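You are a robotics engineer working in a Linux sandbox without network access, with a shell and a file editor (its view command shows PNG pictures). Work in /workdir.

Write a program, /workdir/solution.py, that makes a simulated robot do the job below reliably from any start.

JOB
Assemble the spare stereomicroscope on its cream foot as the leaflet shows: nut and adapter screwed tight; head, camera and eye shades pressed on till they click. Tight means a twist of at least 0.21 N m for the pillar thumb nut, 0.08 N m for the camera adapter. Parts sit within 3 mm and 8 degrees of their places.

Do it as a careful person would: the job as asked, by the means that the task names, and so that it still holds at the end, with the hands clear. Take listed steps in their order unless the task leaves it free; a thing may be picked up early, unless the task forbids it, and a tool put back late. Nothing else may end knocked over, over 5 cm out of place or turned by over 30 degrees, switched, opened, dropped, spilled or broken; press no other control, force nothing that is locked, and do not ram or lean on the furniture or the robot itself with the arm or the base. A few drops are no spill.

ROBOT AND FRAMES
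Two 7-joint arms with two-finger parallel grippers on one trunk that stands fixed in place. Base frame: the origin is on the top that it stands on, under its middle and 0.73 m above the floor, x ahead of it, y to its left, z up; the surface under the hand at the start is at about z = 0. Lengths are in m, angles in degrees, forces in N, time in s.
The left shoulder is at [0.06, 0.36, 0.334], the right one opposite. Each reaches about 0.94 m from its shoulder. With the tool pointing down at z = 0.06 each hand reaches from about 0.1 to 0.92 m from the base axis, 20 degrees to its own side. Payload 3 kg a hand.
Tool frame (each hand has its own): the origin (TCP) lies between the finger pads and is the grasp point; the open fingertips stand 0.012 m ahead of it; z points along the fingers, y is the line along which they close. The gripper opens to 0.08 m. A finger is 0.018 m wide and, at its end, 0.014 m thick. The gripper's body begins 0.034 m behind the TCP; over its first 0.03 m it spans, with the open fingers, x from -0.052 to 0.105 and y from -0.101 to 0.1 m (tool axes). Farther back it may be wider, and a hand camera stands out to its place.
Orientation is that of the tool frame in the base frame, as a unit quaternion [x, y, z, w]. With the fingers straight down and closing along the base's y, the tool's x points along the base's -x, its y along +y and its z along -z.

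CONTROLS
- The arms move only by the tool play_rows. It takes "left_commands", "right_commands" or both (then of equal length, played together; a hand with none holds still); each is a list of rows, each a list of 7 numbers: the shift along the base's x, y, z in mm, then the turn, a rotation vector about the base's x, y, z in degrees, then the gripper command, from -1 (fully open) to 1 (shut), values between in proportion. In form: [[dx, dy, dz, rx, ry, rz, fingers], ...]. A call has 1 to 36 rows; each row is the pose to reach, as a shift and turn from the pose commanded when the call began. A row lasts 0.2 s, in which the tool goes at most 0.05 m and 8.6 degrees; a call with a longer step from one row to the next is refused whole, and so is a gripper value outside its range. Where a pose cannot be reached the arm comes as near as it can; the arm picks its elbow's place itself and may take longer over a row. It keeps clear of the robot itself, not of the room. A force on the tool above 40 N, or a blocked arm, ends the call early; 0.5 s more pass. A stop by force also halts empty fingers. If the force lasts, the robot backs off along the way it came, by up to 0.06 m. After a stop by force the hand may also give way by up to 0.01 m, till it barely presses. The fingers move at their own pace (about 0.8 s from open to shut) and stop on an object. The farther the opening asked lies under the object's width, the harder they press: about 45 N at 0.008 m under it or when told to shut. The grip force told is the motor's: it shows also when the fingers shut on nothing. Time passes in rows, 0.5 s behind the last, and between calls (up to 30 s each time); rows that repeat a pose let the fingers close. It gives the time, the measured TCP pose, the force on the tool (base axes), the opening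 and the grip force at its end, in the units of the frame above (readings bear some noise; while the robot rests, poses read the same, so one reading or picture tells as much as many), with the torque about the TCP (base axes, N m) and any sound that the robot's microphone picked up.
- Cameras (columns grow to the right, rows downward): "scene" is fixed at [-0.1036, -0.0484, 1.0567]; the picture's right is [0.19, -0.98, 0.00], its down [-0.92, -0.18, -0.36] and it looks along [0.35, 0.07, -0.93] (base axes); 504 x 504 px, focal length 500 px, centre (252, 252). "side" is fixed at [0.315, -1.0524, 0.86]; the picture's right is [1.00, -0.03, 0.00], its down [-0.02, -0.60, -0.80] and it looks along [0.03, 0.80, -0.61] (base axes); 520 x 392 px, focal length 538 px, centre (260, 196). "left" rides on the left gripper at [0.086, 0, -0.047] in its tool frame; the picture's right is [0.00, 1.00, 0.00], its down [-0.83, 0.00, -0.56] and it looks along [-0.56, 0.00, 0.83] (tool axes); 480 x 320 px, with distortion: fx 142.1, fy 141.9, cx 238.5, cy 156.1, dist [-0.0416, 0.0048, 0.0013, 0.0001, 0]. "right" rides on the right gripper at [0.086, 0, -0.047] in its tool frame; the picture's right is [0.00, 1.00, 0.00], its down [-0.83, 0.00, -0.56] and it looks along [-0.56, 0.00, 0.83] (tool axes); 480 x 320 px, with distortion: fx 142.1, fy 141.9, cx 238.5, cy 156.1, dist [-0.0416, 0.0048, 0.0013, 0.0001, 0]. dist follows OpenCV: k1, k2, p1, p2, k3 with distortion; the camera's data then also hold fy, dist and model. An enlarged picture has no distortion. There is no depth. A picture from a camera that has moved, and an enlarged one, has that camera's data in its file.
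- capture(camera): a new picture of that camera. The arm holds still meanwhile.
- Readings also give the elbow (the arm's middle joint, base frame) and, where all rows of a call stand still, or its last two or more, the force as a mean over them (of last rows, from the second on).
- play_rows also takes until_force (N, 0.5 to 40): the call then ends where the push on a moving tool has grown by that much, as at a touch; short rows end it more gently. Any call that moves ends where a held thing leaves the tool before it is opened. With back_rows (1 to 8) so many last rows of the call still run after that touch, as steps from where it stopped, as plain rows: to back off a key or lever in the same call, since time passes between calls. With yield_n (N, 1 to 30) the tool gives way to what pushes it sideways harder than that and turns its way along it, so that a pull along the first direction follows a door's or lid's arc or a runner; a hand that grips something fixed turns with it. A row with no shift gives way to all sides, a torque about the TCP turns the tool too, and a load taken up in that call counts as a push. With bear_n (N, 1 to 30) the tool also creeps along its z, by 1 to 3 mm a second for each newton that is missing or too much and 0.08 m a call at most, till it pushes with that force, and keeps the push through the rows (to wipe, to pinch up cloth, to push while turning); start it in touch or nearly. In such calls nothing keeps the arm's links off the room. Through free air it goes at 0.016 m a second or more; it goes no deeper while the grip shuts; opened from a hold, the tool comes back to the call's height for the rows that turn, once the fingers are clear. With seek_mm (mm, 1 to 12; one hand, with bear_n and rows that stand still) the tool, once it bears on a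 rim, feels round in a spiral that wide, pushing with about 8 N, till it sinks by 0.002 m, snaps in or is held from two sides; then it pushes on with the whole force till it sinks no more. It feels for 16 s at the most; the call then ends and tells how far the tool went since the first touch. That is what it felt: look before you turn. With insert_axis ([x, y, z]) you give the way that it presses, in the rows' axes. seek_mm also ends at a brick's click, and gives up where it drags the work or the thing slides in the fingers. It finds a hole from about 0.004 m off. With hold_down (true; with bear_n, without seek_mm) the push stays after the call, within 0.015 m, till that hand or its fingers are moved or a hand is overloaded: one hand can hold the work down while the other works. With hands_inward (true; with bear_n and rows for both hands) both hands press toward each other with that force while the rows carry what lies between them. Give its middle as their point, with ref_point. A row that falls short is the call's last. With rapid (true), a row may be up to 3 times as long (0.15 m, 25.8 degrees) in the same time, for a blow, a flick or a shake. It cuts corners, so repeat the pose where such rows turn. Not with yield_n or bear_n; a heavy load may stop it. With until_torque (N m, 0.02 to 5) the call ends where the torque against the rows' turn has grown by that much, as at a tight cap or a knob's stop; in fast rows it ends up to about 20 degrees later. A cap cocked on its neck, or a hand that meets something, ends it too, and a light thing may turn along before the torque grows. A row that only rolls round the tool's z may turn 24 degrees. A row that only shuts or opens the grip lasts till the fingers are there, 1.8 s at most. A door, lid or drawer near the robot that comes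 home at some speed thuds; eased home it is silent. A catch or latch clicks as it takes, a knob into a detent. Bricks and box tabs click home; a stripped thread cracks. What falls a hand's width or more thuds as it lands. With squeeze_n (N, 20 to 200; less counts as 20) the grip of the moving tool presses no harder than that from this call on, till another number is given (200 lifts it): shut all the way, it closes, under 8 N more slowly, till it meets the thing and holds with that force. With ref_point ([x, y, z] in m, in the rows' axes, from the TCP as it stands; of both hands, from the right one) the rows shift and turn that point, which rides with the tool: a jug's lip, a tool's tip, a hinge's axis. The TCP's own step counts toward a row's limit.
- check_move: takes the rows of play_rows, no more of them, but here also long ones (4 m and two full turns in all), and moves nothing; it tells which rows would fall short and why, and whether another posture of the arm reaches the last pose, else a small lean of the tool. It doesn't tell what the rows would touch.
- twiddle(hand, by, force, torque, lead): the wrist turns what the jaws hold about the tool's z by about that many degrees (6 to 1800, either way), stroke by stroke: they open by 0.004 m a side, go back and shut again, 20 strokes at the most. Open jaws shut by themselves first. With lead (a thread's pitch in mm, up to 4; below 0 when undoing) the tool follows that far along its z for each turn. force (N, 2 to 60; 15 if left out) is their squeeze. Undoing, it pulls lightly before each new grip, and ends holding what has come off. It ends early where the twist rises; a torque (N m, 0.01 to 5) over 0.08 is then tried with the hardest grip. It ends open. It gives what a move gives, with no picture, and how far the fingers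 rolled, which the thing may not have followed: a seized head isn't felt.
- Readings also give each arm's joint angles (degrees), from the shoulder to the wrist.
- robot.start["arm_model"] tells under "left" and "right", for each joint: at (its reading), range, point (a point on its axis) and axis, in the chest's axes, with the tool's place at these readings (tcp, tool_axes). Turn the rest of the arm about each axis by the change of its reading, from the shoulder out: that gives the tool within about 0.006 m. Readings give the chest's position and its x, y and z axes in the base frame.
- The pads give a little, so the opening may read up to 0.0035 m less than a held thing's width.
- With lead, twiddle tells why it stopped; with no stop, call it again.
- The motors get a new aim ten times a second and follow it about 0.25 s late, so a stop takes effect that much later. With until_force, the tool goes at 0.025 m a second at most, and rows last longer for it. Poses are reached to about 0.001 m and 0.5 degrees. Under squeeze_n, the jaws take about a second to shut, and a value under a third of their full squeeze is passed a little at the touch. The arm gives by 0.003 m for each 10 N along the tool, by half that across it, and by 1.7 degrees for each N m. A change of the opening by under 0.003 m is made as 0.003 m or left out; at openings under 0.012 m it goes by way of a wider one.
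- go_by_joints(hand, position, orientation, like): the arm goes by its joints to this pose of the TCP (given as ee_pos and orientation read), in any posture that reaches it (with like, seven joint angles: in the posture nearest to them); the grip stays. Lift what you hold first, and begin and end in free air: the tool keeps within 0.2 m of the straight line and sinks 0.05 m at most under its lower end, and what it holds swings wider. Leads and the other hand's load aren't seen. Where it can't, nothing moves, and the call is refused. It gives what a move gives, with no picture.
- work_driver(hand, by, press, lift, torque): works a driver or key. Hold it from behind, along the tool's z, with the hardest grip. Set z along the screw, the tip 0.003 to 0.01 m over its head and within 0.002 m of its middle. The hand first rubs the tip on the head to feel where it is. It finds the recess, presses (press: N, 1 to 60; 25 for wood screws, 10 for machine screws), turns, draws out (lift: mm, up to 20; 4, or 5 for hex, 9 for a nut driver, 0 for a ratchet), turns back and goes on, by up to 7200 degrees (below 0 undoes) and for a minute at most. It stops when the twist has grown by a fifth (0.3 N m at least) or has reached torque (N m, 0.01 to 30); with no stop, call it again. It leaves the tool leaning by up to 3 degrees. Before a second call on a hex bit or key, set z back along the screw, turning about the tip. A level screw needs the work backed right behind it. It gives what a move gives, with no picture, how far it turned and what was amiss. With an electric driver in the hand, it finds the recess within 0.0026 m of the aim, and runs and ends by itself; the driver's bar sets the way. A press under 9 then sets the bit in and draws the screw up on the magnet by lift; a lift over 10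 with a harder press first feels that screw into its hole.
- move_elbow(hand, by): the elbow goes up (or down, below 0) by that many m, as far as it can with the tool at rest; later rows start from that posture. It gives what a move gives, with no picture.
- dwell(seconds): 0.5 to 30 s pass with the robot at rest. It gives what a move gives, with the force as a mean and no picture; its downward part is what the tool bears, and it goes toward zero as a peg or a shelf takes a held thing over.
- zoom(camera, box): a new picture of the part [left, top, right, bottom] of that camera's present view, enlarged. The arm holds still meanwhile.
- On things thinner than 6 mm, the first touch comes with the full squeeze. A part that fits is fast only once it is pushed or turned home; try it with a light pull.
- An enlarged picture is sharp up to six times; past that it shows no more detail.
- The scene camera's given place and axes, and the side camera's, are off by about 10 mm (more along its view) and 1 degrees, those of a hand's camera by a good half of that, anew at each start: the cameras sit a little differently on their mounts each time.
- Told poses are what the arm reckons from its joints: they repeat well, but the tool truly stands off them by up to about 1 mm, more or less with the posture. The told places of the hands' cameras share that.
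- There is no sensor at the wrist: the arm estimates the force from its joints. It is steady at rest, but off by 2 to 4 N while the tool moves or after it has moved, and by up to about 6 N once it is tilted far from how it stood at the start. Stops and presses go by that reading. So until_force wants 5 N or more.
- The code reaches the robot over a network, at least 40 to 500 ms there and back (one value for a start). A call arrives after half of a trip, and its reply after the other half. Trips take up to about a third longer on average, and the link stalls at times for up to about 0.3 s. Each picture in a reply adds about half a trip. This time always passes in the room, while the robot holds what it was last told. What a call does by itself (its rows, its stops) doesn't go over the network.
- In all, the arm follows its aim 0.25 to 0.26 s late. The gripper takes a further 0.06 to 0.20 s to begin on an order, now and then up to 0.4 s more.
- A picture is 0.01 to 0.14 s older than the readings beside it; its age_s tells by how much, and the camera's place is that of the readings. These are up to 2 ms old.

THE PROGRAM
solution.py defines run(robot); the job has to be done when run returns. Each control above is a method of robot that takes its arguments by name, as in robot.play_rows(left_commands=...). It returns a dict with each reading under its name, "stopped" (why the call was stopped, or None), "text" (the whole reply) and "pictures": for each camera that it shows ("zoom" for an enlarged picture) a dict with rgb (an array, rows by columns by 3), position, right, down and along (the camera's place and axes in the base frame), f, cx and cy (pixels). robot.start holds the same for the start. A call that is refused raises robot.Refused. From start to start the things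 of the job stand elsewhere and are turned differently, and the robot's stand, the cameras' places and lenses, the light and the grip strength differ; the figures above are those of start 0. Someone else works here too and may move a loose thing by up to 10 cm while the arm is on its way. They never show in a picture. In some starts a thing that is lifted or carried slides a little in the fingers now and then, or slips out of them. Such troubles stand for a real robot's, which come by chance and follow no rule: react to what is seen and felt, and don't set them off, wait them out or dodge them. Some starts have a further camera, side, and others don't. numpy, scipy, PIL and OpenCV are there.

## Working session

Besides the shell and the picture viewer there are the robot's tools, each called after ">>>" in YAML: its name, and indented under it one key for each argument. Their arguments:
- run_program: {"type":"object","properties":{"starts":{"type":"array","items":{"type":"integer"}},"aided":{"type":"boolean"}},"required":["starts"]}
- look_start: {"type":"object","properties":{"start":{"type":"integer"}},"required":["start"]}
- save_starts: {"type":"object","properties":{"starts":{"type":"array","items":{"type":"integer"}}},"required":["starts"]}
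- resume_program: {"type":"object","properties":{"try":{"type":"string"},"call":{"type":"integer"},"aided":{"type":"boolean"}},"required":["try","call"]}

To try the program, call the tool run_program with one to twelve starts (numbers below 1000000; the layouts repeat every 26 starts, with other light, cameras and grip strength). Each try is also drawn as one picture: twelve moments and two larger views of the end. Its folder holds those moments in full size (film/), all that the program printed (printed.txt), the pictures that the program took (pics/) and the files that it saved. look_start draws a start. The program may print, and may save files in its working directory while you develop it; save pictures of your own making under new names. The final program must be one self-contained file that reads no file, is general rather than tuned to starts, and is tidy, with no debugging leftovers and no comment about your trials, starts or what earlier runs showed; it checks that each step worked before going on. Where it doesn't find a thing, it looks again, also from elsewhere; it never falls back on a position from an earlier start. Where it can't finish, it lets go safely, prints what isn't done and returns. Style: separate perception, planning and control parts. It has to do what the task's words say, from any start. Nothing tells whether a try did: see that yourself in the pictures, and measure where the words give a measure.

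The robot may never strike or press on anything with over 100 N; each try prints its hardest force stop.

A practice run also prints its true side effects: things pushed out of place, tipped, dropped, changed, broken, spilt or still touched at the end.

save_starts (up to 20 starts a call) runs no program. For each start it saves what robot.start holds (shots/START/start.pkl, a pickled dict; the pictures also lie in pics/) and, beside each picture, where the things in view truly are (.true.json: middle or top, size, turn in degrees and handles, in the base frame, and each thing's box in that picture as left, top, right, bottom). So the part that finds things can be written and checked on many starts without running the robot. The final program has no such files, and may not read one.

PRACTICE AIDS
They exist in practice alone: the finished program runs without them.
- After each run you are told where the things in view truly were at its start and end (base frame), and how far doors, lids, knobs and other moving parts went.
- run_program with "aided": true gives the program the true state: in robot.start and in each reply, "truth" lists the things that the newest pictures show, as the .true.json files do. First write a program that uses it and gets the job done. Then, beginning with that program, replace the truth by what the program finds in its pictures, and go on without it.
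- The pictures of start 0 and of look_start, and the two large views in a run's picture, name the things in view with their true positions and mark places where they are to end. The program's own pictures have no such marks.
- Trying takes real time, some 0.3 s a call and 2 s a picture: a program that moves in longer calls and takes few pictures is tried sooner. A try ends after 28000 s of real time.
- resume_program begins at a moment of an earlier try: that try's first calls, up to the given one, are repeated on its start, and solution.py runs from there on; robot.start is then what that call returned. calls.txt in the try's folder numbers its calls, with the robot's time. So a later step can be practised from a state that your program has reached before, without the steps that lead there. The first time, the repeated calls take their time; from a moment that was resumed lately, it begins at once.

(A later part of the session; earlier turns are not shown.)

```bash
cd /workdir && cat src/e_planning.py src/d_kinematics.py
```

```text
# ======================================================================================
# Planning: clearances, postures and routes
# ======================================================================================

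@dataclass
class Block:
    """An obstacle: a rectangle of half sides `core`, grown by `radius`, +-`half` high in its pose."""
    pose: np.ndarray
    core: tuple
    radius: float
    half: float


def post(x, y, radius, bottom, top):
    return Block(shift(x, y, (bottom + top) / 2), (0, 0), radius, (top - bottom) / 2)


def block_round(solid):
    half = (solid.top - solid.bottom) / 2
    return Block(solid.at @ shift(z=solid.bottom + half), solid.core, solid.radius, half)


def box(low, high, frame=np.eye(4)):
    half = np.subtract(high, low) / 2
    return Block(frame @ shift(*np.add(low, half)), half[:2], 0.0, half[2])


class Obstacles:
    FAR = 0.06

    def __init__(self, blocks):
        self.inverses = np.array([inverse(b.pose) for b in blocks])
        self.centres = np.array([b.pose[:3, 3] for b in blocks])
        self.sizes = np.array([[*b.core, b.radius, b.half] for b in blocks])
        self.bounds = np.hypot(np.hypot(*self.sizes.T[:2]) + self.sizes[:, 2], self.sizes[:, 3])

    def clearance(self, centres, radii):
        """The least gap, up to FAR, between the blocks and each set of balls (last axes: ball, xyz)."""
        points = centres.reshape(-1, 3)
        radii = np.broadcast_to(radii, centres.shape[:-1]).ravel()
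        squares = (points ** 2).sum(1)[:, None] - 2 * points @ self.centres.T + (self.centres ** 2).sum(1)
        ball, block = np.nonzero(squares < (self.bounds + radii.max() + self.FAR) ** 2)
        local = np.abs(np.einsum("nij,nj->ni", self.inverses[block, :3, :3], points[ball])
                       + self.inverses[block, :3, 3])
        sizes = self.sizes[block]
        outside = local[:, :2] - sizes[:, :2]
        across = np.hypot(*np.maximum(outside, 0).T) + np.minimum(outside.max(1), 0) - sizes[:, 2]
        along = local[:, 2] - sizes[:, 3]
        gaps = (np.hypot(np.maximum(across, 0), np.maximum(along, 0))
                + np.minimum(np.maximum(across, along), 0) - radii[ball])
        least = np.full(len(points), self.FAR)
        np.minimum.at(least, ball, gaps)
        return least.reshape(centres.shape[:-1]).min(axis=-1)


# The room round the arms' bases that the robot keeps its grippers' bodies out of, and the room that its fingers shun.
BERTHS = Obstacles([replace(block_round(solid), radius=solid.radius + 0.024) for solid in ARM_BASES])
FINGER_BERTHS = Obstacles([post(0.058, y, 0.106, 0.029, 0.4) for y in (-0.36, 0.36)])
SHOULDER_BERTH = 0.02       # what it keeps besides between one arm and the other's shoulder

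# Balls that cover the right arm's links (the left arm is its mirror image): link, centre in its frame, radius.
LINK_BALLS = np.array([
    (0, 0, 0, -0.14, 0.06), (0, 0, 0, -0.07, 0.065), (0, 0, 0.075, 0, 0.062), (0, 0, -0.075, 0, 0.062),
    (1, 0, -0.07, 0, 0.068), (1, 0, -0.13, 0, 0.06), (1, 0, -0.19, 0, 0.058),
    (2, 0, 0, -0.07, 0.06), (2, 0.04, 0, -0.03, 0.065), (3, 0, 0, 0.058, 0.062), (3, 0, 0, -0.058, 0.062),
    (3, -0.05, 0.035, 0, 0.064), (3, -0.0825, 0.08, 0, 0.06), (3, -0.0825, 0.14, 0, 0.06),
    (4, 0, 0.015, -0.19, 0.06), (4, 0, 0.06, -0.14, 0.045), (4, 0, 0.08, -0.08, 0.045), (4, 0, 0.075, 0, 0.06),
    (5, 0, 0, 0, 0.06), (5, 0.045, 0, 0, 0.058), (5, 0.088, 0.045, 0, 0.052), (5, 0.088, -0.02, 0, 0.052),
    (6, 0, 0, 0.075, 0.055)])
LINK_OF_BALL, LINK_RADII = LINK_BALLS[:, 0].astype(int), LINK_BALLS[:, 4]

# Balls that cover the gripper's body and its camera: centre in the tool frame, radius.
HAND_BALLS = np.array(
    [(x, y, -0.052, 0.018) for x in (-0.008, 0.008) for y in np.linspace(-0.086, 0.086, 13)]
    + [(0, y, -0.09, 0.036) for y in np.linspace(-0.07, 0.07, 5)]
    + [(-0.038, y, z, 0.018) for y in (-0.015, 0.015) for z in (-0.055, -0.08)]
    + [(0.089, 0, -0.057, 0.023), (0.058, 0, -0.08, 0.016), (0, 0, -0.125, 0.046)])


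@cache
def hand_balls(opening):
    """The balls of the gripper with its fingers at this opening."""
    finger = np.array([(x, y, z, 0.004) for x in (-0.0055, 0.0055) for y in (0.004, 0.0105) for z in (0.008, -0.003)]
                      + [(x, 0.001, 0.011, 0.001) for x in (-0.008, 0.008)]
                      + [(0, 0.016, -0.014, 0.009), (0, 0.023, -0.026, 0.01)])
    finger[:, 1] += opening / 2
    return np.vstack([HAND_BALLS, finger, finger * (1, -1, 1, 1)])


def link_centres(frames, side):
    local = LINK_BALLS[:, 1:4].copy()
    local[LINK_OF_BALL == 4, 1] *= side
    links = np.take(frames, LINK_OF_BALL, axis=-3)
    return np.einsum("...bij,bj->...bi", links[..., :3, :3], local) + links[..., :3, 3]


def arm_solids(kinematics, posture):
    """Solids round an arm's links."""
    centres = link_centres(kinematics.frames(posture), kinematics.side)
    return [rod("robot", radius / MM, -radius / MM, radius / MM, at=shift(*centre))
            for centre, radius in zip(centres, LINK_RADII)]


def carried(tools, balls):
    """The centres of balls that ride with the tool, for any array of tool poses."""
    return balls[:, :3] @ np.swapaxes(tools[..., :3, :3], -1, -2) + tools[..., None, :3, 3]


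def arm_balls(kinematics, posture, opening):
    """The balls of a whole arm with its gripper, in the base frame."""
    frames, gripper = kinematics.frames(posture), hand_balls(opening)
    centres = np.vstack([link_centres(frames, kinematics.side), carried(frames[-1], gripper)])
    return np.column_stack([centres, np.append(LINK_RADII, gripper[:, 3])])


def fine_path(poses, step=0.025, swing=10.0):
    path = [poses[0]]
    for start, end in zip(poses, poses[1:]):
        count = int(max(gap(start, end) / step, np.linalg.norm(rotation_between(start, end)) / swing)) + 1
        path += [blend(start, end, (index + 1) / count) for index in range(count)]
    return path


def thinned(poses, step=0.035, swing=7.0):
    """Keeps of a dense path, without its first pose, as few poses as the length of a row allows."""
    kept = [poses[0]]
    for pose, following in zip(poses[1:], poses[2:]):
        if gap(kept[-1], following) > step or np.linalg.norm(rotation_between(kept[-1], following)) > swing:
            kept.append(pose)
    return kept[1:] + [poses[-1]]


def shortfall(value, comfortable):
    """0 where a margin is comfortable, rising to 1 where none is left."""
    return np.clip(1 - value / comfortable, 0, 1) ** 2


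PARKED = np.array([0.0, -45.0, 0.0, 120.0, 0.0, 105.0, 0.0])
RAISED = np.array([0.0, -15.0, 0.0, 120.0, 0.0, 75.0, 0.0])


def raised(posture, share):
    """A posture that keeps the arm's and the hand's headings but is partly lifted into free air."""
    high = RAISED.copy()
    high[0], high[6] = posture[0] + posture[2], posture[6]
    return posture + share * (high - posture)


class Planner:
    """Plans for one arm among obstacles that stand still. It foresees the postures that rows lead to."""

    def __init__(self, kinematics, blocks):
        self.kinematics = kinematics
        self.obstacles = Obstacles(blocks)

    def arm_clearance(self, postures):
        """The least gap of the links to the room, and of the wrist and hand to the arm itself."""
        frames = self.kinematics.frames(postures)
        centres = link_centres(frames, self.kinematics.side)
        moving, outer, inner = LINK_OF_BALL > 1, LINK_OF_BALL > 4, LINK_OF_BALL < 2
        room = self.obstacles.clearance(centres[:, moving], LINK_RADII[moving])
        table = (centres[:, moving, 2] - LINK_RADII[moving]).min(axis=1)
        far = np.concatenate([centres[:, outer], carried(frames[:, -1], HAND_BALLS)], axis=1)
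        apart = np.linalg.norm(far[:, :, None] - centres[:, None, inner], axis=-1)
        itself = apart - np.append(LINK_RADII[outer], HAND_BALLS[:, 3])[:, None] - LINK_RADII[inner]
        return np.minimum(np.minimum(room, table), itself.min(axis=(1, 2)) - 0.015)

    def hand_clearance(self, tools, balls):
        """The least gap of the gripper to the obstacles; below 0 too where it would meet the table."""
        tools = np.asarray(tools)
        centres = carried(tools, balls)
        table = (centres[..., 2] - balls[:, 3]).min(axis=-1) - MM
        room, bulky = self.obstacles.clearance(centres, balls[:, 3]), balls[:, 3] > 0.015
        radii = balls[:, 3] + 11 * MM * (bulky & (balls[:, 0] < 0.05))
        for berths, which in ((BERTHS, bulky), (FINGER_BERTHS, ~bulky)):
            if which.any():
                room = np.minimum(room, berths.clearance(centres[..., which, :], radii[which]))
        return np.where(table < 0, table, room)

    def foresee(self, postures, path):
        """The run of postures along a path of tool poses from each posture, and how far the joints can follow it."""
        runs, counts = np.repeat(postures[:, None], len(path), axis=1), np.zeros(len(postures), int)
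        for index, pose in enumerate(path):
            moved, reached = self.kinematics.track(postures, pose)
            counts += ((counts == index) & reached & (np.abs(moved - postures).max(axis=1) < 25)
                       & (self.kinematics.slack(moved) > 1))
            if counts.max() <= index:
                break
            postures = runs[:, index] = np.where(counts[:, None] > index, moved, postures)
        return runs, counts

    def strain(self, runs):
        """How awkward each run of postures is: near a joint's end, an obstacle or full stretch. Infinite if unsafe."""
        slack = self.kinematics.slack(runs).min(axis=1)
        room = self.arm_clearance(runs.reshape(-1, 7)).reshape(len(runs), -1).min(axis=1)
        strain = 4 * shortfall(slack, 16) + 5 * shortfall(room, 0.05) + 3 * shortfall(runs[..., 3].min(axis=1) - 25, 40)
        return np.where((slack > 2.5) & (room > 0.005), strain, np.inf)

    def best_run(self, path):
        """The cost of the least awkward run of postures along a path of tool poses, and that run."""
        postures = self.kinematics.postures(path[0], 2.0)
        postures = postures[self.kinematics.slack(postures) > 2.5]
        if not len(postures):
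            return np.inf, None
        elbows = self.kinematics.frames(postures)[:, 3, 2, 3]
        oddness = 20 * (elbows.max() - elbows) + ((postures[:, 2::2] / (70, 130, 200)) ** 2).sum(axis=1)
        chosen = []
        for index in np.argsort(oddness)[:np.count_nonzero(oddness < 8)]:
            if len(chosen) < 10 and (np.abs(postures[chosen] - postures[index]).max(axis=1) > 15).all():
                chosen.append(index)
        if not chosen:
            return np.inf, None
        runs, counts = self.foresee(postures[chosen], path)
        costs = np.where(counts == len(path), self.strain(runs) + oddness[chosen], np.inf)
        return float(costs.min()), runs[costs.argmin()]


def leg(start, end):
    """The postures on the straight way from one posture to another, without the first."""
    return np.linspace(start, end, int(np.abs(end - start).max() / 2.5) + 2)[1:]


class Router:
    """Finds a way through free air from one posture to the pose of another. Gaps may be small only near its ends."""
    MARGIN, DRIFT = 0.025, 20.0
    random = np.random.default_rng(0)

    def __init__(self, planner, start, goal, balls):
        self.planner, self.kinematics, self.balls = planner, planner.kinematics, balls
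        self.ends = np.array([start, goal])
        tools = self.kinematics.tool(self.ends)
        self.marks = carried(tools, balls[::8])
        self.hand_gaps, self.arm_gaps = self.hand_gap(tools) - 0.002, planner.arm_clearance(self.ends) - 0.01

    def hand_gap(self, tools):
        table = (carried(tools, self.balls)[..., 2] - self.balls[:, 3]).min(axis=-1)
        return np.minimum(self.planner.hand_clearance(tools, self.balls), table)

    def free(self, postures, leeway=0.0):
        tools = self.kinematics.tool(postures)
        away = np.abs(carried(tools, self.balls[::8])[:, None] - self.marks).max(axis=(2, 3))
        hand, arm = (np.minimum((gaps + 0.1 * away).min(axis=1), self.MARGIN) for gaps in (self.hand_gaps, self.arm_gaps))
        return ((self.hand_gap(tools) > hand - leeway / 4)
                & (self.planner.arm_clearance(postures) > arm - leeway * (arm > 0.02)))

    def sample(self):
        posture = raised(self.ends[0] + self.random.random() * (self.ends[1] - self.ends[0]), self.random.random())
        posture += self.random.normal(0, 1, 7) * (20, 18, 3, 18, 15, 22, 40)
        return np.clip(posture, self.kinematics.low + 8, self.kinematics.high - 8)

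    def grow(self, tree, target):
        """Lengthens the nearest branch of a tree toward a posture. Tells whether it got there."""
        branch = min(tree, key=lambda branch: (np.abs(branch[-1] - target) * (3, 3, 3, 3, 1, 2, 1)).sum())
        postures = leg(branch[-1], target)
        count = np.append(self.free(postures), False).argmin()
        tree += [branch + [postures[index]] for index in range((count - 1) % 8, count, 8)]
        return count == len(postures)

    def seedling(self, posture):
        """A tree whose branches lead straight away from a posture: up, ahead, outward, and back along the fingers."""
        tool, tree = self.kinematics.tool(posture), [[posture]]
        for way in np.array([UP, (1, 0, 1), (1, 0, 0), (1, -self.kinematics.side, 0), -tool[:3, 2]]):
            path = [along(tool, unit(way), length) for length in np.arange(0.02, 0.25, 0.02)]
            (run,), (count,) = self.planner.foresee(posture[None], path)
            count = min(count, np.append(self.free(run), False).argmin())
            tree += [[posture, *run[:end]] for end in range(count, 0, -4)]
        return tree

    def explore(self, attempts=250):
        """Corner postures of a free way, found by growing a tree from each end; None if the trees do not meet."""
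        trees = [self.seedling(posture) for posture in self.ends]
        for attempt in range(attempts):
            one, other = trees[attempt % 2], trees[1 - attempt % 2]
            self.grow(one, self.sample())
            if self.grow(other, one[-1][-1]):
                return trees[0][-1] + trees[1][-1][::-1]
        return None

    def promising(self):
        """A quick guess at whether there is a way."""
        return max(map(len, self.seedling(self.ends[1]))) > 5 or bool(self.explore(60))

    def shortened(self, corners):
        kept = [0]
        while kept[-1] < len(corners) - 1:
            kept.append(next((index for index in range(len(corners) - 1, kept[-1] + 1, -1)
                              if self.free(leg(corners[kept[-1]], corners[index])).all()), kept[-1] + 1))
        return [corners[index] for index in kept]

    def candidates(self):
        start, goal = self.ends
        for first, last in ((0, 0), (0.3, 0.3), (0, 0.5), (0.5, 0), (0.6, 0.6), (1, 1)):
            yield [start, raised(start, first), raised(goal, last), goal]
        for corners in filter(None, (self.explore() for _ in range(5))):
            yield self.shortened(corners)

    def stages(self, postures):
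        """Cuts a way where rows would let the elbow drift off it. Each stage is its tool poses and its last posture."""
        stages = []
        while len(postures) > 1 and len(stages) < 12:
            tools = self.kinematics.tool(postures)
            (foreseen,), (count,) = self.planner.foresee(postures[:1], tools[1:])
            if not count:
                return None
            foreseen = foreseen[:count]
            close = np.abs(foreseen - postures[1:count + 1]).max(axis=1) < self.DRIFT
            count = max(np.append(close & self.free(foreseen, 0.008), False).argmin(), 1)
            stages.append((thinned(tools[:count + 1]), postures[count]))
            postures = postures[count:]
        return stages if len(postures) == 1 else None

    def way(self):
        """The stages of a free way, or None."""
        for corners in self.candidates():
            postures = np.vstack([corners[0], *map(leg, corners, corners[1:])])
            stages = self.free(postures).all() and self.stages(postures)
            if stages:
                return stages
        return None


# ======================================================================================
# Planning: the arms' kinematics
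# ======================================================================================

UPPER_ARM, FOREARM, ELBOW_OFFSET, WRIST_OFFSET, WRIST_TO_TCP = 0.316, 0.384, 0.0825, 0.088, 0.207
LINKS = ((0, 0, 0), (0, 0, -90), (0, UPPER_ARM, 90), (ELBOW_OFFSET, 0, 90),
         (-ELBOW_OFFSET, FOREARM, -90), (0, 0, 90), (WRIST_OFFSET, 0, 90))
LINK_POSES = np.array([turn(x=twist) @ shift(reach, 0, rise) for reach, rise, twist in LINKS])


def spins(radians):
    """Poses that turn about z, one for each of the angles."""
    poses = np.zeros(np.shape(radians) + (4, 4))
    poses[..., 0, 0] = poses[..., 1, 1] = np.cos(radians)
    poses[..., 1, 0] = np.sin(radians)
    poses[..., 0, 1] = -poses[..., 1, 0]
    poses[..., 2, 2] = poses[..., 3, 3] = 1
    return poses


class Kinematics:
    """Forward and inverse kinematics of one arm. A posture holds the seven joint readings."""

    def __init__(self, hand, start):
        model = start["arm_model"][hand]
        self.side = side = 1 if hand == "right" else -1
        self.signs = np.array([side, 1, side, -1, side, -1, side])
        self.zeros = np.array([0, 0, 0, 0, 0, 180, 0])
        self.low, self.high = np.array(model["range"]).T
        self.shoulder = shift(*np.add(start["chest position"], model["point"][0]))
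        self.mount = shift(z=WRIST_TO_TCP) @ turn(z=180)

    def frames(self, postures):
        """The poses of the seven links and of the tool, for any array of postures."""
        joints = spins(np.radians(self.signs * postures + self.zeros))
        frames = [self.shoulder]
        for index, link in enumerate(LINK_POSES):
            frames.append(frames[-1] @ link @ joints[..., index, :, :])
        return np.stack(frames[1:] + [frames[-1] @ self.mount], axis=-3)

    def tool(self, postures):
        return self.frames(postures)[..., -1, :, :]

    def slack(self, postures):
        """How many degrees the joint nearest to its end has left."""
        return np.minimum(postures - self.low, self.high - postures).min(axis=-1)

    def roll(self, posture):
        """How many degrees the last joint has turned the tool about its z from the middle of its range."""
        return self.signs[6] * (posture[6] - (self.low[6] + self.high[6]) / 2)

    def postures(self, tool, step=4.0):
        """Postures that reach a tool pose, sampled along the last joint's range."""
        last = np.radians(self.signs[6] * np.arange(self.low[6], self.high[6], step))
        wrist = tool @ inverse(self.mount) @ spins(-last) @ inverse(LINK_POSES[6])
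        span = wrist[:, :3, 3] - self.shoulder[:3, 3]
        a, upper, fore = ELBOW_OFFSET, UPPER_ARM, FOREARM
        along, across = 2 * (upper * fore - a * a), -2 * a * (upper + fore)
        cosine = ((span ** 2).sum(1) - 2 * a * a - upper ** 2 - fore ** 2) / np.hypot(along, across)
        elbow = np.arctan2(across, along) - np.arccos(np.clip(cosine, -1, 1))
        side = a * np.cos(elbow) + upper * np.sin(elbow) - a
        ahead = upper * np.cos(elbow) - a * np.sin(elbow) + fore
        x, y, z = np.einsum("nij,ni->jn", wrist[:, :3, :3], span)
        valid = (np.abs(cosine) < 1) & (np.abs(z) < np.abs(side))
        first_roll = np.arcsin(np.clip(z / side, -1, 1))
        found = []
        for roll in (first_roll, np.pi - first_roll):
            bend = np.arctan2(ahead, side * np.cos(roll)) - np.arctan2(y, x)
            lower = LINK_POSES[3] @ spins(elbow) @ LINK_POSES[4] @ spins(roll) @ LINK_POSES[5] @ spins(bend)
            r = wrist[:, :3, :3] @ lower[:, :3, :3].transpose(0, 2, 1)
            for flip in (1, -1):
                found.append(np.stack([
                    np.arctan2(flip * r[:, 1, 2], flip * r[:, 0, 2]),
                    flip * np.arccos(np.clip(r[:, 2, 2], -1, 1)),
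                    np.arctan2(flip * r[:, 2, 1], -flip * r[:, 2, 0]),
                    elbow, roll, bend, last], axis=1)[valid])
        middle = (self.low + self.high) / 2
        postures = middle + wrap((np.degrees(np.concatenate(found)) - self.zeros) * self.signs - middle)
        return postures[self.slack(postures) > 0]

    def track(self, postures, tool):
        """Where the least joint motion takes each posture when the tool goes to a nearby pose."""
        for attempt in range(4):
            frames = self.frames(postures)
            now, axes, points = frames[:, -1], frames[:, :7, :3, 2], frames[:, :7, :3, 3]
            miss = np.hstack([tool[:3, 3] - now[:, :3, 3],
                              np.cross(now[:, :3, :3], tool[None, :3, :3], axis=1).sum(2) / 2])
            if attempt == 3:
                return postures, np.abs(miss).max(axis=1) < 0.002
            jacobian = np.concatenate([np.cross(axes, now[:, None, :3, 3] - points), axes], axis=2)
            square = jacobian.transpose(0, 2, 1) @ jacobian + 1e-4 * np.eye(6)
            step = (jacobian @ np.linalg.solve(square, miss[..., None]))[..., 0]
            postures = postures + self.signs * np.degrees(step)
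```

```bash
cd /workdir && cat src/g_bench.py src/k_handler.py
```

```text
# ======================================================================================
# Planning: what is on the bench, and how a part gets from one place to another
# ======================================================================================

@dataclass(eq=False)
class Part:
    kind: Kind
    pose: np.ndarray

    @property
    def centre(self):
        return transform(self.pose, self.kind.centre)

    @property
    def solids(self):
        return placed(self.kind.solids, self.pose)

    @property
    def toppled(self):
        return abs(self.pose[2, 2] - self.kind.usual_rest[2, 2]) > 0.05

    def overlaps(self, other):
        """Whether the two parts' ground plans cut each other by more than a little."""
        plans = [cv2.convexHull(np.float32(transform(p.pose, p.kind.hull)[:, :2] / MM)) for p in (self, other)]
        return cv2.intersectConvexConvex(*plans)[0] > 0.15 * min(map(cv2.contourArea, plans))

    @property
    def blocks(self):
        return [block_round(solid) for solid in self.solids if solid.top - solid.bottom > 0.5 * MM]


def joined(parts, frame=np.eye(4)):
    """Several parts taken as one."""
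    solids = placed([solid for part in parts for solid in part.solids], inverse(frame))
    return Part(Kind("assembly", solids, period=360), frame)


@dataclass
class Bench:
    room: list = field(default_factory=list)        # walls, and what has not been looked at
    fixtures: list = field(default_factory=lambda: [Part(STAND, np.eye(4))])
    fitted: list = field(default_factory=list)      # the foot, and the parts on it in the leaflet's order
    loose: list = field(default_factory=list)
    perched: Part = None                            # a part that sits on its parent but is not home yet
    head_turn: float = 0.0                          # how far the head is turned from its place

    @property
    def foot(self):
        return self.fitted[0]

    def parts(self, *without):
        return [part for part in self.fixtures + self.fitted + self.loose + [self.perched] if part not in (*without, None)]

    def blocks(self, *without):
        return self.room + [block for part in self.parts(*without) for block in part.blocks]

    def find(self, kind, which=0):
        return [part for part in self.fitted if part.kind is kind][which]

    def parent(self, step):
        return self.find(step.parent, step.which)

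    def seat(self, step):
        return self.parent(step).pose @ step.seat

    def level(self, kind):
        """How many loose fits lie between the foot and a part on it."""
        return 0 if kind is FOOT else 1 + self.level(next(step.parent for step in LEAFLET if step.kind is kind))

    def forget(self, part):
        self.loose = [other for other in self.loose if other is not part]
        self.perched = None if part is self.perched else self.perched

    def move_from(self, part, change):
        """Moves a fitted part, and all that were put on after it."""
        for later in filter(None, self.fitted[self.fitted.index(part):] + [self.perched]):
            later.pose = change @ later.pose

    def reseat(self):
        """Puts the fitted parts where they belong on the foot."""
        for part, step in zip(self.fitted[1:], LEAFLET):
            part.pose = self.seat(step) @ turn(z=self.head_turn if step.kind is HEAD else 0)


@dataclass
class Dock:
    """A place where a part is taken or left: its pose, the turns that make no difference, and the straight way out."""
    pose: np.ndarray
    turns: list
    way: np.ndarray
    length: float
    gape: float             # how much wider than the part the fingers are there
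    depth: float = 0.0      # how near to the pose the hand goes
    hull: np.ndarray = None     # points on a part that may as well be drawn out along the fingers
    fall: np.ndarray = None     # how a part that is left on the table settles, in its own frame

    @cached_property
    def poses(self):
        return self.pose @ np.array(self.turns)

    def opening(self, grip):
        return min(grip.width + self.gape, FULLY_OPEN)

    def over_table(self, grip):
        """For each of the turns, whether a hand with this grip comes from above and stays off the table."""
        tools, balls = along(self.poses @ grip.tool, self.way, self.depth), hand_balls(self.opening(grip))
        lowest = (tools[:, 2, :3] @ balls[:, :3].T + tools[:, 2, 3:] - balls[:, 3]).min(axis=1)
        return (tools[:, 2, 2] < 0.3) & (lowest > MM)

    def ways(self, tool, obstacles):
        """The ways out for a tool pose, each with its cost."""
        if abs(tool[:3, 1] @ self.way) < 0.3:
            yield 0.0, self.way
        if self.hull is not None and -0.98 < tool[2, 2] < -0.4:
            swept = self.hull - np.linspace(0.01, self.length, 8)[:, None, None] * tool[:3, 2]
            if obstacles.clearance(swept, 0.0).min() > 4 * MM:
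                yield 1.0, -tool[:3, 2]


def table_dock(part):
    kind, turns = part.kind, part.kind.turns()
    if kind.reversible and part.toppled:
        turns += [choice @ shift(z=2 * kind.centre[2]) @ turn(y=180) for choice in turns]
    return Dock(part.pose, turns, UP, 0.1, 14 * MM, hull=transform(part.pose, kind.outline))


def seat_dock(step, seat):
    return Dock(seat, step.kind.turns(), seat[:3, 2], step.entry * MM + 0.06, 10 * MM,
                step.stop * MM if step.action == "slide" else 0.0)


@dataclass
class Approach:
    """How one arm comes to a dock with a certain grip."""
    cost: float
    dock: Dock
    turn: np.ndarray        # the one chosen of the dock's turns
    way: np.ndarray
    posture: np.ndarray     # at the far end of the way
    inner: np.ndarray       # and at the dock

    @property
    def landing(self):
        """Where a part that is left on the table comes to rest."""
        return self.dock.pose @ self.turn @ self.dock.fall


@dataclass
class Transfer:
    cost: float
    hand: str
    grip: Grip
    pick: Approach
    place: Approach


def best_approach(planner, grip, dock):
    """The least awkward way to bring a grip to a dock, or None."""
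    balls = hand_balls(dock.opening(grip))
    body, fingers = balls[:len(HAND_BALLS)], balls[len(HAND_BALLS):]
    tools, possible = dock.poses @ grip.tool, dock.over_table(grip)
    if possible.any():
        possible[possible] = planner.hand_clearance(along(tools[possible], dock.way, dock.depth), balls) > 0.2 * MM
    options = []
    for choice, tool in itertools.compress(zip(dock.turns, tools), possible):
        for cost, way in dock.ways(tool, planner.obstacles):
            path = [along(tool, way, length) for length in np.linspace(dock.length, dock.depth, 7)]
            body_room = planner.hand_clearance(path, body).min()
            finger_room = planner.hand_clearance(path[:-1] + [along(path[-1], way, 5 * MM)], fingers).min()
            if body_room > 3 * MM and finger_room > 1.5 * MM:
                cost += 4 * shortfall(body_room, 0.025) + 3 * shortfall(finger_room, 0.008)
                options.append((cost, choice, way, path))
    best = None
    for crowding, choice, way, path in sorted(options, key=lambda option: option[0]):
        if best and crowding > best.cost - 0.5:
            break
        strain, postures = planner.best_run(path)
        if crowding + strain < (best.cost if best else np.inf) and (
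                strain < 3 or Router(planner, PARKED, postures[0], balls).promising()):
            best = Approach(crowding + strain, dock, choice, way, postures[0], postures[-1])
    return best


def best_turning(planner, step, part):
    """The best approach to screw a part down, if the hand has room to turn all round; else None."""
    grip, dock = SCREWING_GRIPS[step.kind], seat_dock(step, part.pose)
    sweep = [part.pose @ choice @ mm(z=-step.stop) @ grip.tool for choice in dock.turns]
    return best_approach(planner, grip, dock) if planner.hand_clearance(sweep, HAND_BALLS).min() > 3 * MM else None


def steadying_options(planners, head):
    """The ways to take the head from its side: cost, hand, grip and approach."""
    for (hand, planner), grip in itertools.product(planners.items(), STEADYING_GRIPS):
        approach = best_approach(planner, grip, Dock(head.pose, [np.eye(4)], -(head.pose @ grip.tool)[:3, 2], 0.05, 0.02))
        if approach:
            yield approach.cost + grip.cost, hand, grip, approach


def best_transfer(planners, choices, source, targets, penalty):
    """The hand and the grip that best suit the source and one of the targets; or None. The targets differ only in
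    place and are listed by preference. `penalty` rates a hand and a grip by past trouble."""
    found = []
    choices = [grip for grip in choices if all(dock.over_table(grip).any() for dock in (source, *targets[:1]))]
    for cost, hand, grip in sorted(((grip.cost + penalty(hand, grip), hand, grip) for grip in choices for hand in planners),
                                   key=lambda option: option[0]):
        if len(found) > 20 or any(cost > transfer.cost - 1 for transfer in found):
            break
        pick = best_approach(planners[hand], grip, source)
        place = pick and next(filter(None, (best_approach(planners[hand], grip, target) for target in targets)), None)
        if place:
            found.append(Transfer(cost + pick.cost + place.cost, hand, grip, pick, place))
    return min(found, key=lambda transfer: transfer.cost, default=None)


def pinch(points, tool):
    """What the pads meet of a part's points: the middle, the width, and how many mm the contacts are from the
    pads' edges. None if the contacts do not face each other."""
    x, y, z = transform(inverse(tool), points).T
    inset = np.minimum(9 * MM - np.abs(x), 11 * MM - np.abs(z - MM))
    if not (inset > 2 * MM).any():
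        return None
    low, high = y[inset > -3 * MM].min(), y[inset > -3 * MM].max()
    contacts = [(inset > 2 * MM) & (np.abs(y - side) < 1.2 * MM) for side in (low, high)]
    if not all(contact.any() for contact in contacts) or np.hypot(*(
            along[contacts[0]].mean() - along[contacts[1]].mean() for along in (x, z))) > 4 * MM:
        return None
    return (low + high) / 2, high - low, min(inset[contact].max() for contact in contacts) / MM


def grip_bodies(kind):
    """What a part can be held by: a frame whose y is a way to close the fingers on it, and its points."""
    if not kind.period:
        return [(shift(*kind.centre) @ face, np.vstack([kind.skin[0], kind.hull])) for face in (np.eye(4), turn(x=90))]
    faces = [turn(z=angle) for angle in range(0, int(kind.period), 90)] + [turn(x=90), turn(x=-90)]
    return [(block_round(solid).pose @ face, np.vstack([solid.skin(2 * MM), solid.corners()]))
            for solid in kind.solids if solid.top - solid.bottom > 0.014 for face in faces]


@cache
def spare_grips(kind):
    """Grips from all round a part, some of them with the fingertips only, for one that does not stand as it should."""
    itself, found = Obstacles(Part(kind, np.eye(4)).blocks), []
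    for (frame, points), pitch in itertools.product(grip_bodies(kind), range(-180, 180, 10)):
        for back, aside in itertools.product(range(0, 36, 5), (0, -6, 6, -12, 12, -24, 24, -34, 34)):
            tool = frame @ turn(y=pitch) @ mm(aside, 0, back) @ FINGERS_DOWN
            middle, width, inset = pinch(points, tool) or (0, 0, 0)
            tool, width = tool @ shift(y=middle), round(width, 4)
            if 0.012 < width < 0.064 and all(itself.clearance(carried(tool, balls), balls[:, 3]) > room for balls, room in (
                    (hand_balls(width + 14 * MM), 2.5 * MM), (hand_balls(width + 4 * MM), MM))):
                found.append(Grip(tool, width, 11 - min(inset, 7) + np.linalg.norm(tool[:3, 3] - kind.mass_centre) / 0.012))
    return found


def free_spots(bench):
    """Places on the table that both hands reach, the roomiest first and well apart."""
    spots = np.array([(x, y, 0.04) for x in np.arange(0.2, 0.56, 0.02) for y in np.arange(-0.4, 0.41, 0.02)])
    room = Obstacles(bench.blocks()).clearance(spots[:, None], 0.06) - 0.1 * np.abs(spots[:, 1]) ** 2
    chosen = []
    for spot in spots[np.argsort(-room)][:np.count_nonzero(room > 0)]:
        if all(np.linalg.norm(spot[:2] - other) > 0.12 for other in chosen):
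            chosen.append(spot[:2])
    return chosen[:6]


def spot_docks(spots, kind, rest):
    """For each way to leave a part so that it settles in a rest, the docks at these spots."""
    for twin in kind.turns(180) if rest[2, 2] < 0.9 else [np.eye(4)]:
        for pose in kind.leanings(rest @ twin):
            turns = [inverse(pose) @ turn(z=angle) @ pose for angle in range(0, 360, 15)]
            yield [Dock(shift(*spot) @ pose, turns, UP, 0.1, 14 * MM, fall=inverse(pose) @ rest @ twin) for spot in spots]


@dataclass
class Shove:
    """How shut fingers push a part over the table."""
    hand: str
    approach: Approach      # down behind the part
    path: np.ndarray        # the tool's poses from there on
    landing: np.ndarray     # where the part should be then


SHOVE_LENGTH = 0.07
SHOVING_GRIPS = [Grip(mm(z=4 + abs(pitch) / 6) @ turn(y=pitch) @ mm(z=12) @ FINGERS_DOWN, 0.0, 0.0)
                 for pitch in (0, 20, -20, 40)]


def shoving_ways(bench, part):
    """The free directions in which a shove takes a part toward more room, the best first."""
    others, spots = Obstacles(bench.blocks(part)), np.array(free_spots(bench) or [(0.3, 0)])
    hull = transform(part.pose, part.kind.outline)

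    def promise(move):
        place = part.centre + move
        return others.clearance((place + 0.05 * UP)[None], 0.1) - np.linalg.norm(spots - place[:2], axis=1).min() / 2

    ways = [way for way in (turn(z=angle)[:3, 0] for angle in range(0, 360, 20))
            if promise(SHOVE_LENGTH * way) > promise(0) + 0.005
            and others.clearance(hull + np.linspace(0.01, SHOVE_LENGTH + 0.01, 8)[:, None, None] * way, 0.0).min() > MM]
    return sorted(ways, key=lambda way: -promise(SHOVE_LENGTH * way))


def best_shove(planners, planners_without, bench, part):
    """A shove for a part that lies where no hand can take it, or None."""
    middle, hull = transform(part.pose, part.kind.mass_centre) * (1, 1, 0), transform(part.pose, part.kind.hull)
    headings = [turn(z=angle) for angle in range(0, 360, 30)]
    for way in shoving_ways(bench, part):
        found = []
        for room, grip, hand in itertools.product((0.015, 0.024), SHOVING_GRIPS, planners):
            start, planner = shift(*middle + (((hull - middle) @ way).min() - room) * way), planners_without[hand]
            paths = [np.array([along(start @ choice @ grip.tool, way, length)
                               for length in np.linspace(0, SHOVE_LENGTH + room - 0.01, 7)]) for choice in headings]
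            free = planner.hand_clearance(paths, hand_balls(0.0)).min(axis=1) > 2 * MM
            dock = Dock(start, list(itertools.compress(headings, free)), UP, 0.1, 0.0, hull=start[None, :3, 3] + 0.01 * UP)
            approach = free.any() and best_approach(planners[hand], grip, dock)
            if approach:
                path = next(path for path, choice in zip(paths, headings) if choice is approach.turn)
                runs, (count,) = planner.foresee(approach.inner[None], path)
                cost = approach.cost + planner.strain(runs)[0]
                if count == len(path) and cost < np.inf:
                    found.append((cost, Shove(hand, approach, path, shift(*SHOVE_LENGTH * way) @ part.pose)))
        if found:
            return min(found, key=lambda option: option[0])[1]
    return None


# ======================================================================================
# Control: taking, fitting, pressing and screwing
# ======================================================================================

class Handler:
    """Does the hands' work, and checks by look and feel that each piece of it came off."""

    STROKE = 160

    def __init__(self, mover, observer):
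        self.mover, self.observer, self.bench, self.link = mover, observer, mover.bench, mover.link

    def measure(self, views, part, step):
        if part is self.bench.perched:
            self.observer.find_on_seat(views[-1], step)
        else:
            self.observer.find_loose(views, part, 0.015 if len(views) == 1 else 0)

    def reach(self, hand, grip, approach, part, step):
        """Puts the open fingers round a part, after measuring it from afar and from close by."""
        arm, way = self.mover.arms[hand], approach.way
        arm.asked_opening = approach.dock.opening(grip)
        self.mover.arrive(hand, approach)
        views = [self.observer.look(hand, part.centre, part.kind.radius + 0.025)]
        self.measure(views, part, step)
        tool = part.pose @ approach.turn @ grip.tool
        hover = ((transform(part.pose, part.kind.hull) - tool[:3, 3]) @ way).max() + 0.028
        arm.move(along(tool, way, hover))
        views.append(self.observer.look(hand, part.centre, part.kind.radius + 0.01))
        self.measure(views, part, step)
        tool = part.pose @ approach.turn @ grip.tool
        arm.move(arm.steered(along(tool, way, hover - 0.008)))
        arm.touch(tool, 8, 0.005)
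        if gap(arm.pose, tool) > 4 * MM:
            raise Surprise(f"the fingers met something on their way to the {part.kind.name}")

    def grasp(self, hand, grip, name):
        arm = self.mover.arms[hand]
        opening = arm.asked_opening
        arm.close()
        if not arm.grasps(grip.width):
            closed = arm.opening
            arm.open(opening)
            raise Surprise(f"the fingers closed to {closed / MM:.0f} mm, which does not fit the {name}")

    def pick(self, transfer, part, step):
        hand, arm = transfer.hand, self.mover.arms[transfer.hand]
        self.reach(hand, transfer.grip, transfer.pick, part, step)
        in_tool = inverse(arm.pose) @ part.pose @ transfer.pick.turn
        self.grasp(hand, transfer.grip, part.kind.name)
        self.bench.forget(part)
        self.mover.loads[hand] = Load(part, transfer.grip, in_tool, in_tool, transfer.place)
        self.mover.withdraw(hand)

    def check_hold(self, hand):
        load = self.mover.loads[hand]
        if not self.mover.arms[hand].grasps(load.grip.width):
            raise Surprise(f"the {load.part.kind.name} is no longer between the fingers")

    def release(self, hand, gape):
        self.mover.arms[hand].open(self.mover.arms[hand].opening + gape)
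        self.mover.loads[hand] = None
        self.mover.withdraw(hand)

    def set_down(self, hand):
        """Leaves the held part on the table, at the place planned for it."""
        arm, load = self.mover.arms[hand], self.mover.loads[hand]
        self.mover.arrive(hand, load.place)
        self.check_hold(hand)
        self.observer.find_load(hand)
        tool = load.place.dock.pose @ load.place.turn @ inverse(load.in_tool)
        arm.move(along(tool, UP, 0.025))
        arm.touch(along(tool, UP, -0.008), 6)
        load.part.pose = load.place.landing
        self.bench.loose.append(load.part)
        self.release(hand, load.place.dock.gape)

    def shove(self, shove, part):
        """Pushes a part over the table with shut fingers, and looks where it has got to."""
        arm = self.mover.arms[shove.hand]
        arm.asked_opening = 0.0
        self.mover.arrive(shove.hand, shove.approach)
        for pose in (shove.path[0], shove.path[-1]):
            arm.touch(pose, 10, 0.005)
            if gap(arm.pose, pose) > 6 * MM:
                raise Surprise(f"the fingers met something while pushing the {part.kind.name} clear")
        arm.move(shove.path[0])
        self.mover.withdraw(shove.hand)
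        arm.asked_opening, part.pose = FULLY_OPEN, shove.landing
        self.observer.examine(part, 0.03)
        if part not in self.bench.loose:
            raise Surprise(f"the {part.kind.name} has rolled away")

    def aim_at_seat(self, hand, step, height):
        """The tool pose that holds the load so many mm above its seat."""
        load = self.mover.loads[hand]
        return self.bench.seat(step) @ load.place.turn @ mm(z=height) @ inverse(load.in_tool)

    def height(self, hand, step):
        """How many mm the load is above its seat."""
        return (inverse(self.bench.seat(step)) @ self.mover.arms[hand].pose @ self.mover.loads[hand].in_tool)[2, 3] / MM

    def bring(self, hand, step):
        """Holds the load just short of its parent, in line with its seat."""
        arm, load = self.mover.arms[hand], self.mover.loads[hand]
        self.mover.arrive(hand, load.place)
        self.check_hold(hand)
        self.observer.find_load(hand)
        mouth = transform(self.bench.seat(step), (0, 0, step.entry * MM))
        views = [self.observer.look(hand, mouth - 0.02 * UP, 0.1)]
        self.observer.find_assembly(views[0])
        self.observer.find_seat(views, step, True)
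        arm.move(self.aim_at_seat(hand, step, step.entry + 16))
        self.observer.find_load(hand)
        mouth = transform(self.bench.seat(step), (0, 0, (step.entry - 10) * MM))
        held = transform(arm.pose @ load.in_tool, step.kind.centre)
        views.append(self.observer.look(hand, (mouth + held) / 2, step.kind.radius + 0.02))
        self.observer.find_seat(views, step, False)
        self.check_hold(hand)
        for height in (9, 4):
            arm.move(arm.steered(self.aim_at_seat(hand, step, step.entry + height)))

    def insert(self, hand, step):
        """Pushes the load lightly onto its parent, and feels for the hole if it meets a rim."""
        arm, way = self.mover.arms[hand], self.bench.seat(step)[:3, 2]
        goal, enough = (step.stop, 60) if step.action == "slide" else (-5, step.stop + 2.5)
        for attempt in range(3):
            if attempt:
                arm.seek(-way)
            arm.touch(self.aim_at_seat(hand, step, goal), 7, 0.002)
            self.check_hold(hand)
            if step.action == "screw" and self.height(hand, step) < step.stop - 4:
                raise Trouble(f"the {step.kind.name} has gone down beside its thread")
            if self.height(hand, step) < enough:
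                return
        raise Trouble(f"the {step.kind.name} stays {self.height(hand, step):.0f} mm above its seat")

    def press(self, hand, step, clicks):
        """Pushes harder and harder till there have been more clicks than `clicks`."""
        for force in np.append(np.arange(10, step.effort, 4), [step.effort] * 2):
            if self.link.clicks == clicks:
                self.mover.arms[hand].feel(self.aim_at_seat(hand, step, -14), float(force), 0.002)
        if self.link.clicks == clicks:
            raise Trouble(f"the {step.kind.name} did not click")

    def mount(self, hand, step):
        """Fits the load and lets go of it."""
        self.bring(hand, step)
        clicks = self.link.clicks
        self.insert(hand, step)
        if step.action == "press":
            self.press(hand, step, clicks)
        self.release(hand, self.mover.loads[hand].place.dock.gape)

    def inspect(self, hand, step):
        """Looks at this step's part on its parent. Returns its pose relative to its seat."""
        centre = transform(self.bench.seat(step), step.kind.centre)
        self.observer.find_on_seat(self.observer.look(hand, centre, step.kind.radius + 0.035), step)
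        return inverse(self.bench.seat(step)) @ self.bench.perched.pose

    def steady_head(self, hand, grip, approach, offset):
        """Takes hold of the head from the side and brings it back from an offset to its place."""
        arm, head = self.mover.arms[hand], self.bench.find(HEAD)
        arm.asked_opening = approach.dock.opening(grip)
        self.mover.arrive(hand, approach)
        tool = head.pose @ grip.tool
        arm.move(along(tool, approach.way, 0.03))
        arm.touch(tool, 7)
        if gap(arm.pose, tool) > 4 * MM:
            raise Surprise("the fingers met something on their way to the head")
        self.grasp(hand, grip, head.kind.name)
        self.mover.steadying = hand
        goal = head.pose @ inverse(offset)
        arm.follow([pose @ inverse(head.pose) @ arm.aim for pose in fine_path([head.pose, goal], MM, 3)[1:]])
        swing = goal @ inverse(head.pose)
        self.bench.move_from(head, swing)
        self.bench.head_turn, self.mover.exits[hand] = 0.0, swing @ self.mover.exits[hand]

    def free_head(self):
        hand, self.mover.steadying = self.mover.steadying, None
        if hand:
            self.release(hand, 0.02)

    def screw(self, hand, approach, step):
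        """Turns a part that sits on its thread, centring the hand anew for each stroke. Tells whether it got tight."""
        arm = self.mover.arms[hand]
        self.reach(hand, SCREWING_GRIPS[step.kind], approach, self.bench.perched, step)
        height = np.clip((inverse(self.bench.seat(step)) @ self.bench.perched.pose)[2, 3] / MM, 0, step.stop)
        centred, opening, tight = arm.aim, arm.asked_opening, False
        for turns in np.arange(0, height / step.pitch + 2.5, self.STROKE / 360):
            arm.unwind(centred @ mm(z=min(turns * step.pitch, height)), self.STROKE / 2)
            tight = arm.twiddle(self.STROKE, step.effort, step.pitch)
            if arm.opening < opening - 3 * MM:
                arm.open(opening)
            if tight:
                break
        self.mover.withdraw(hand)
        self.free_head()
        return tight
```

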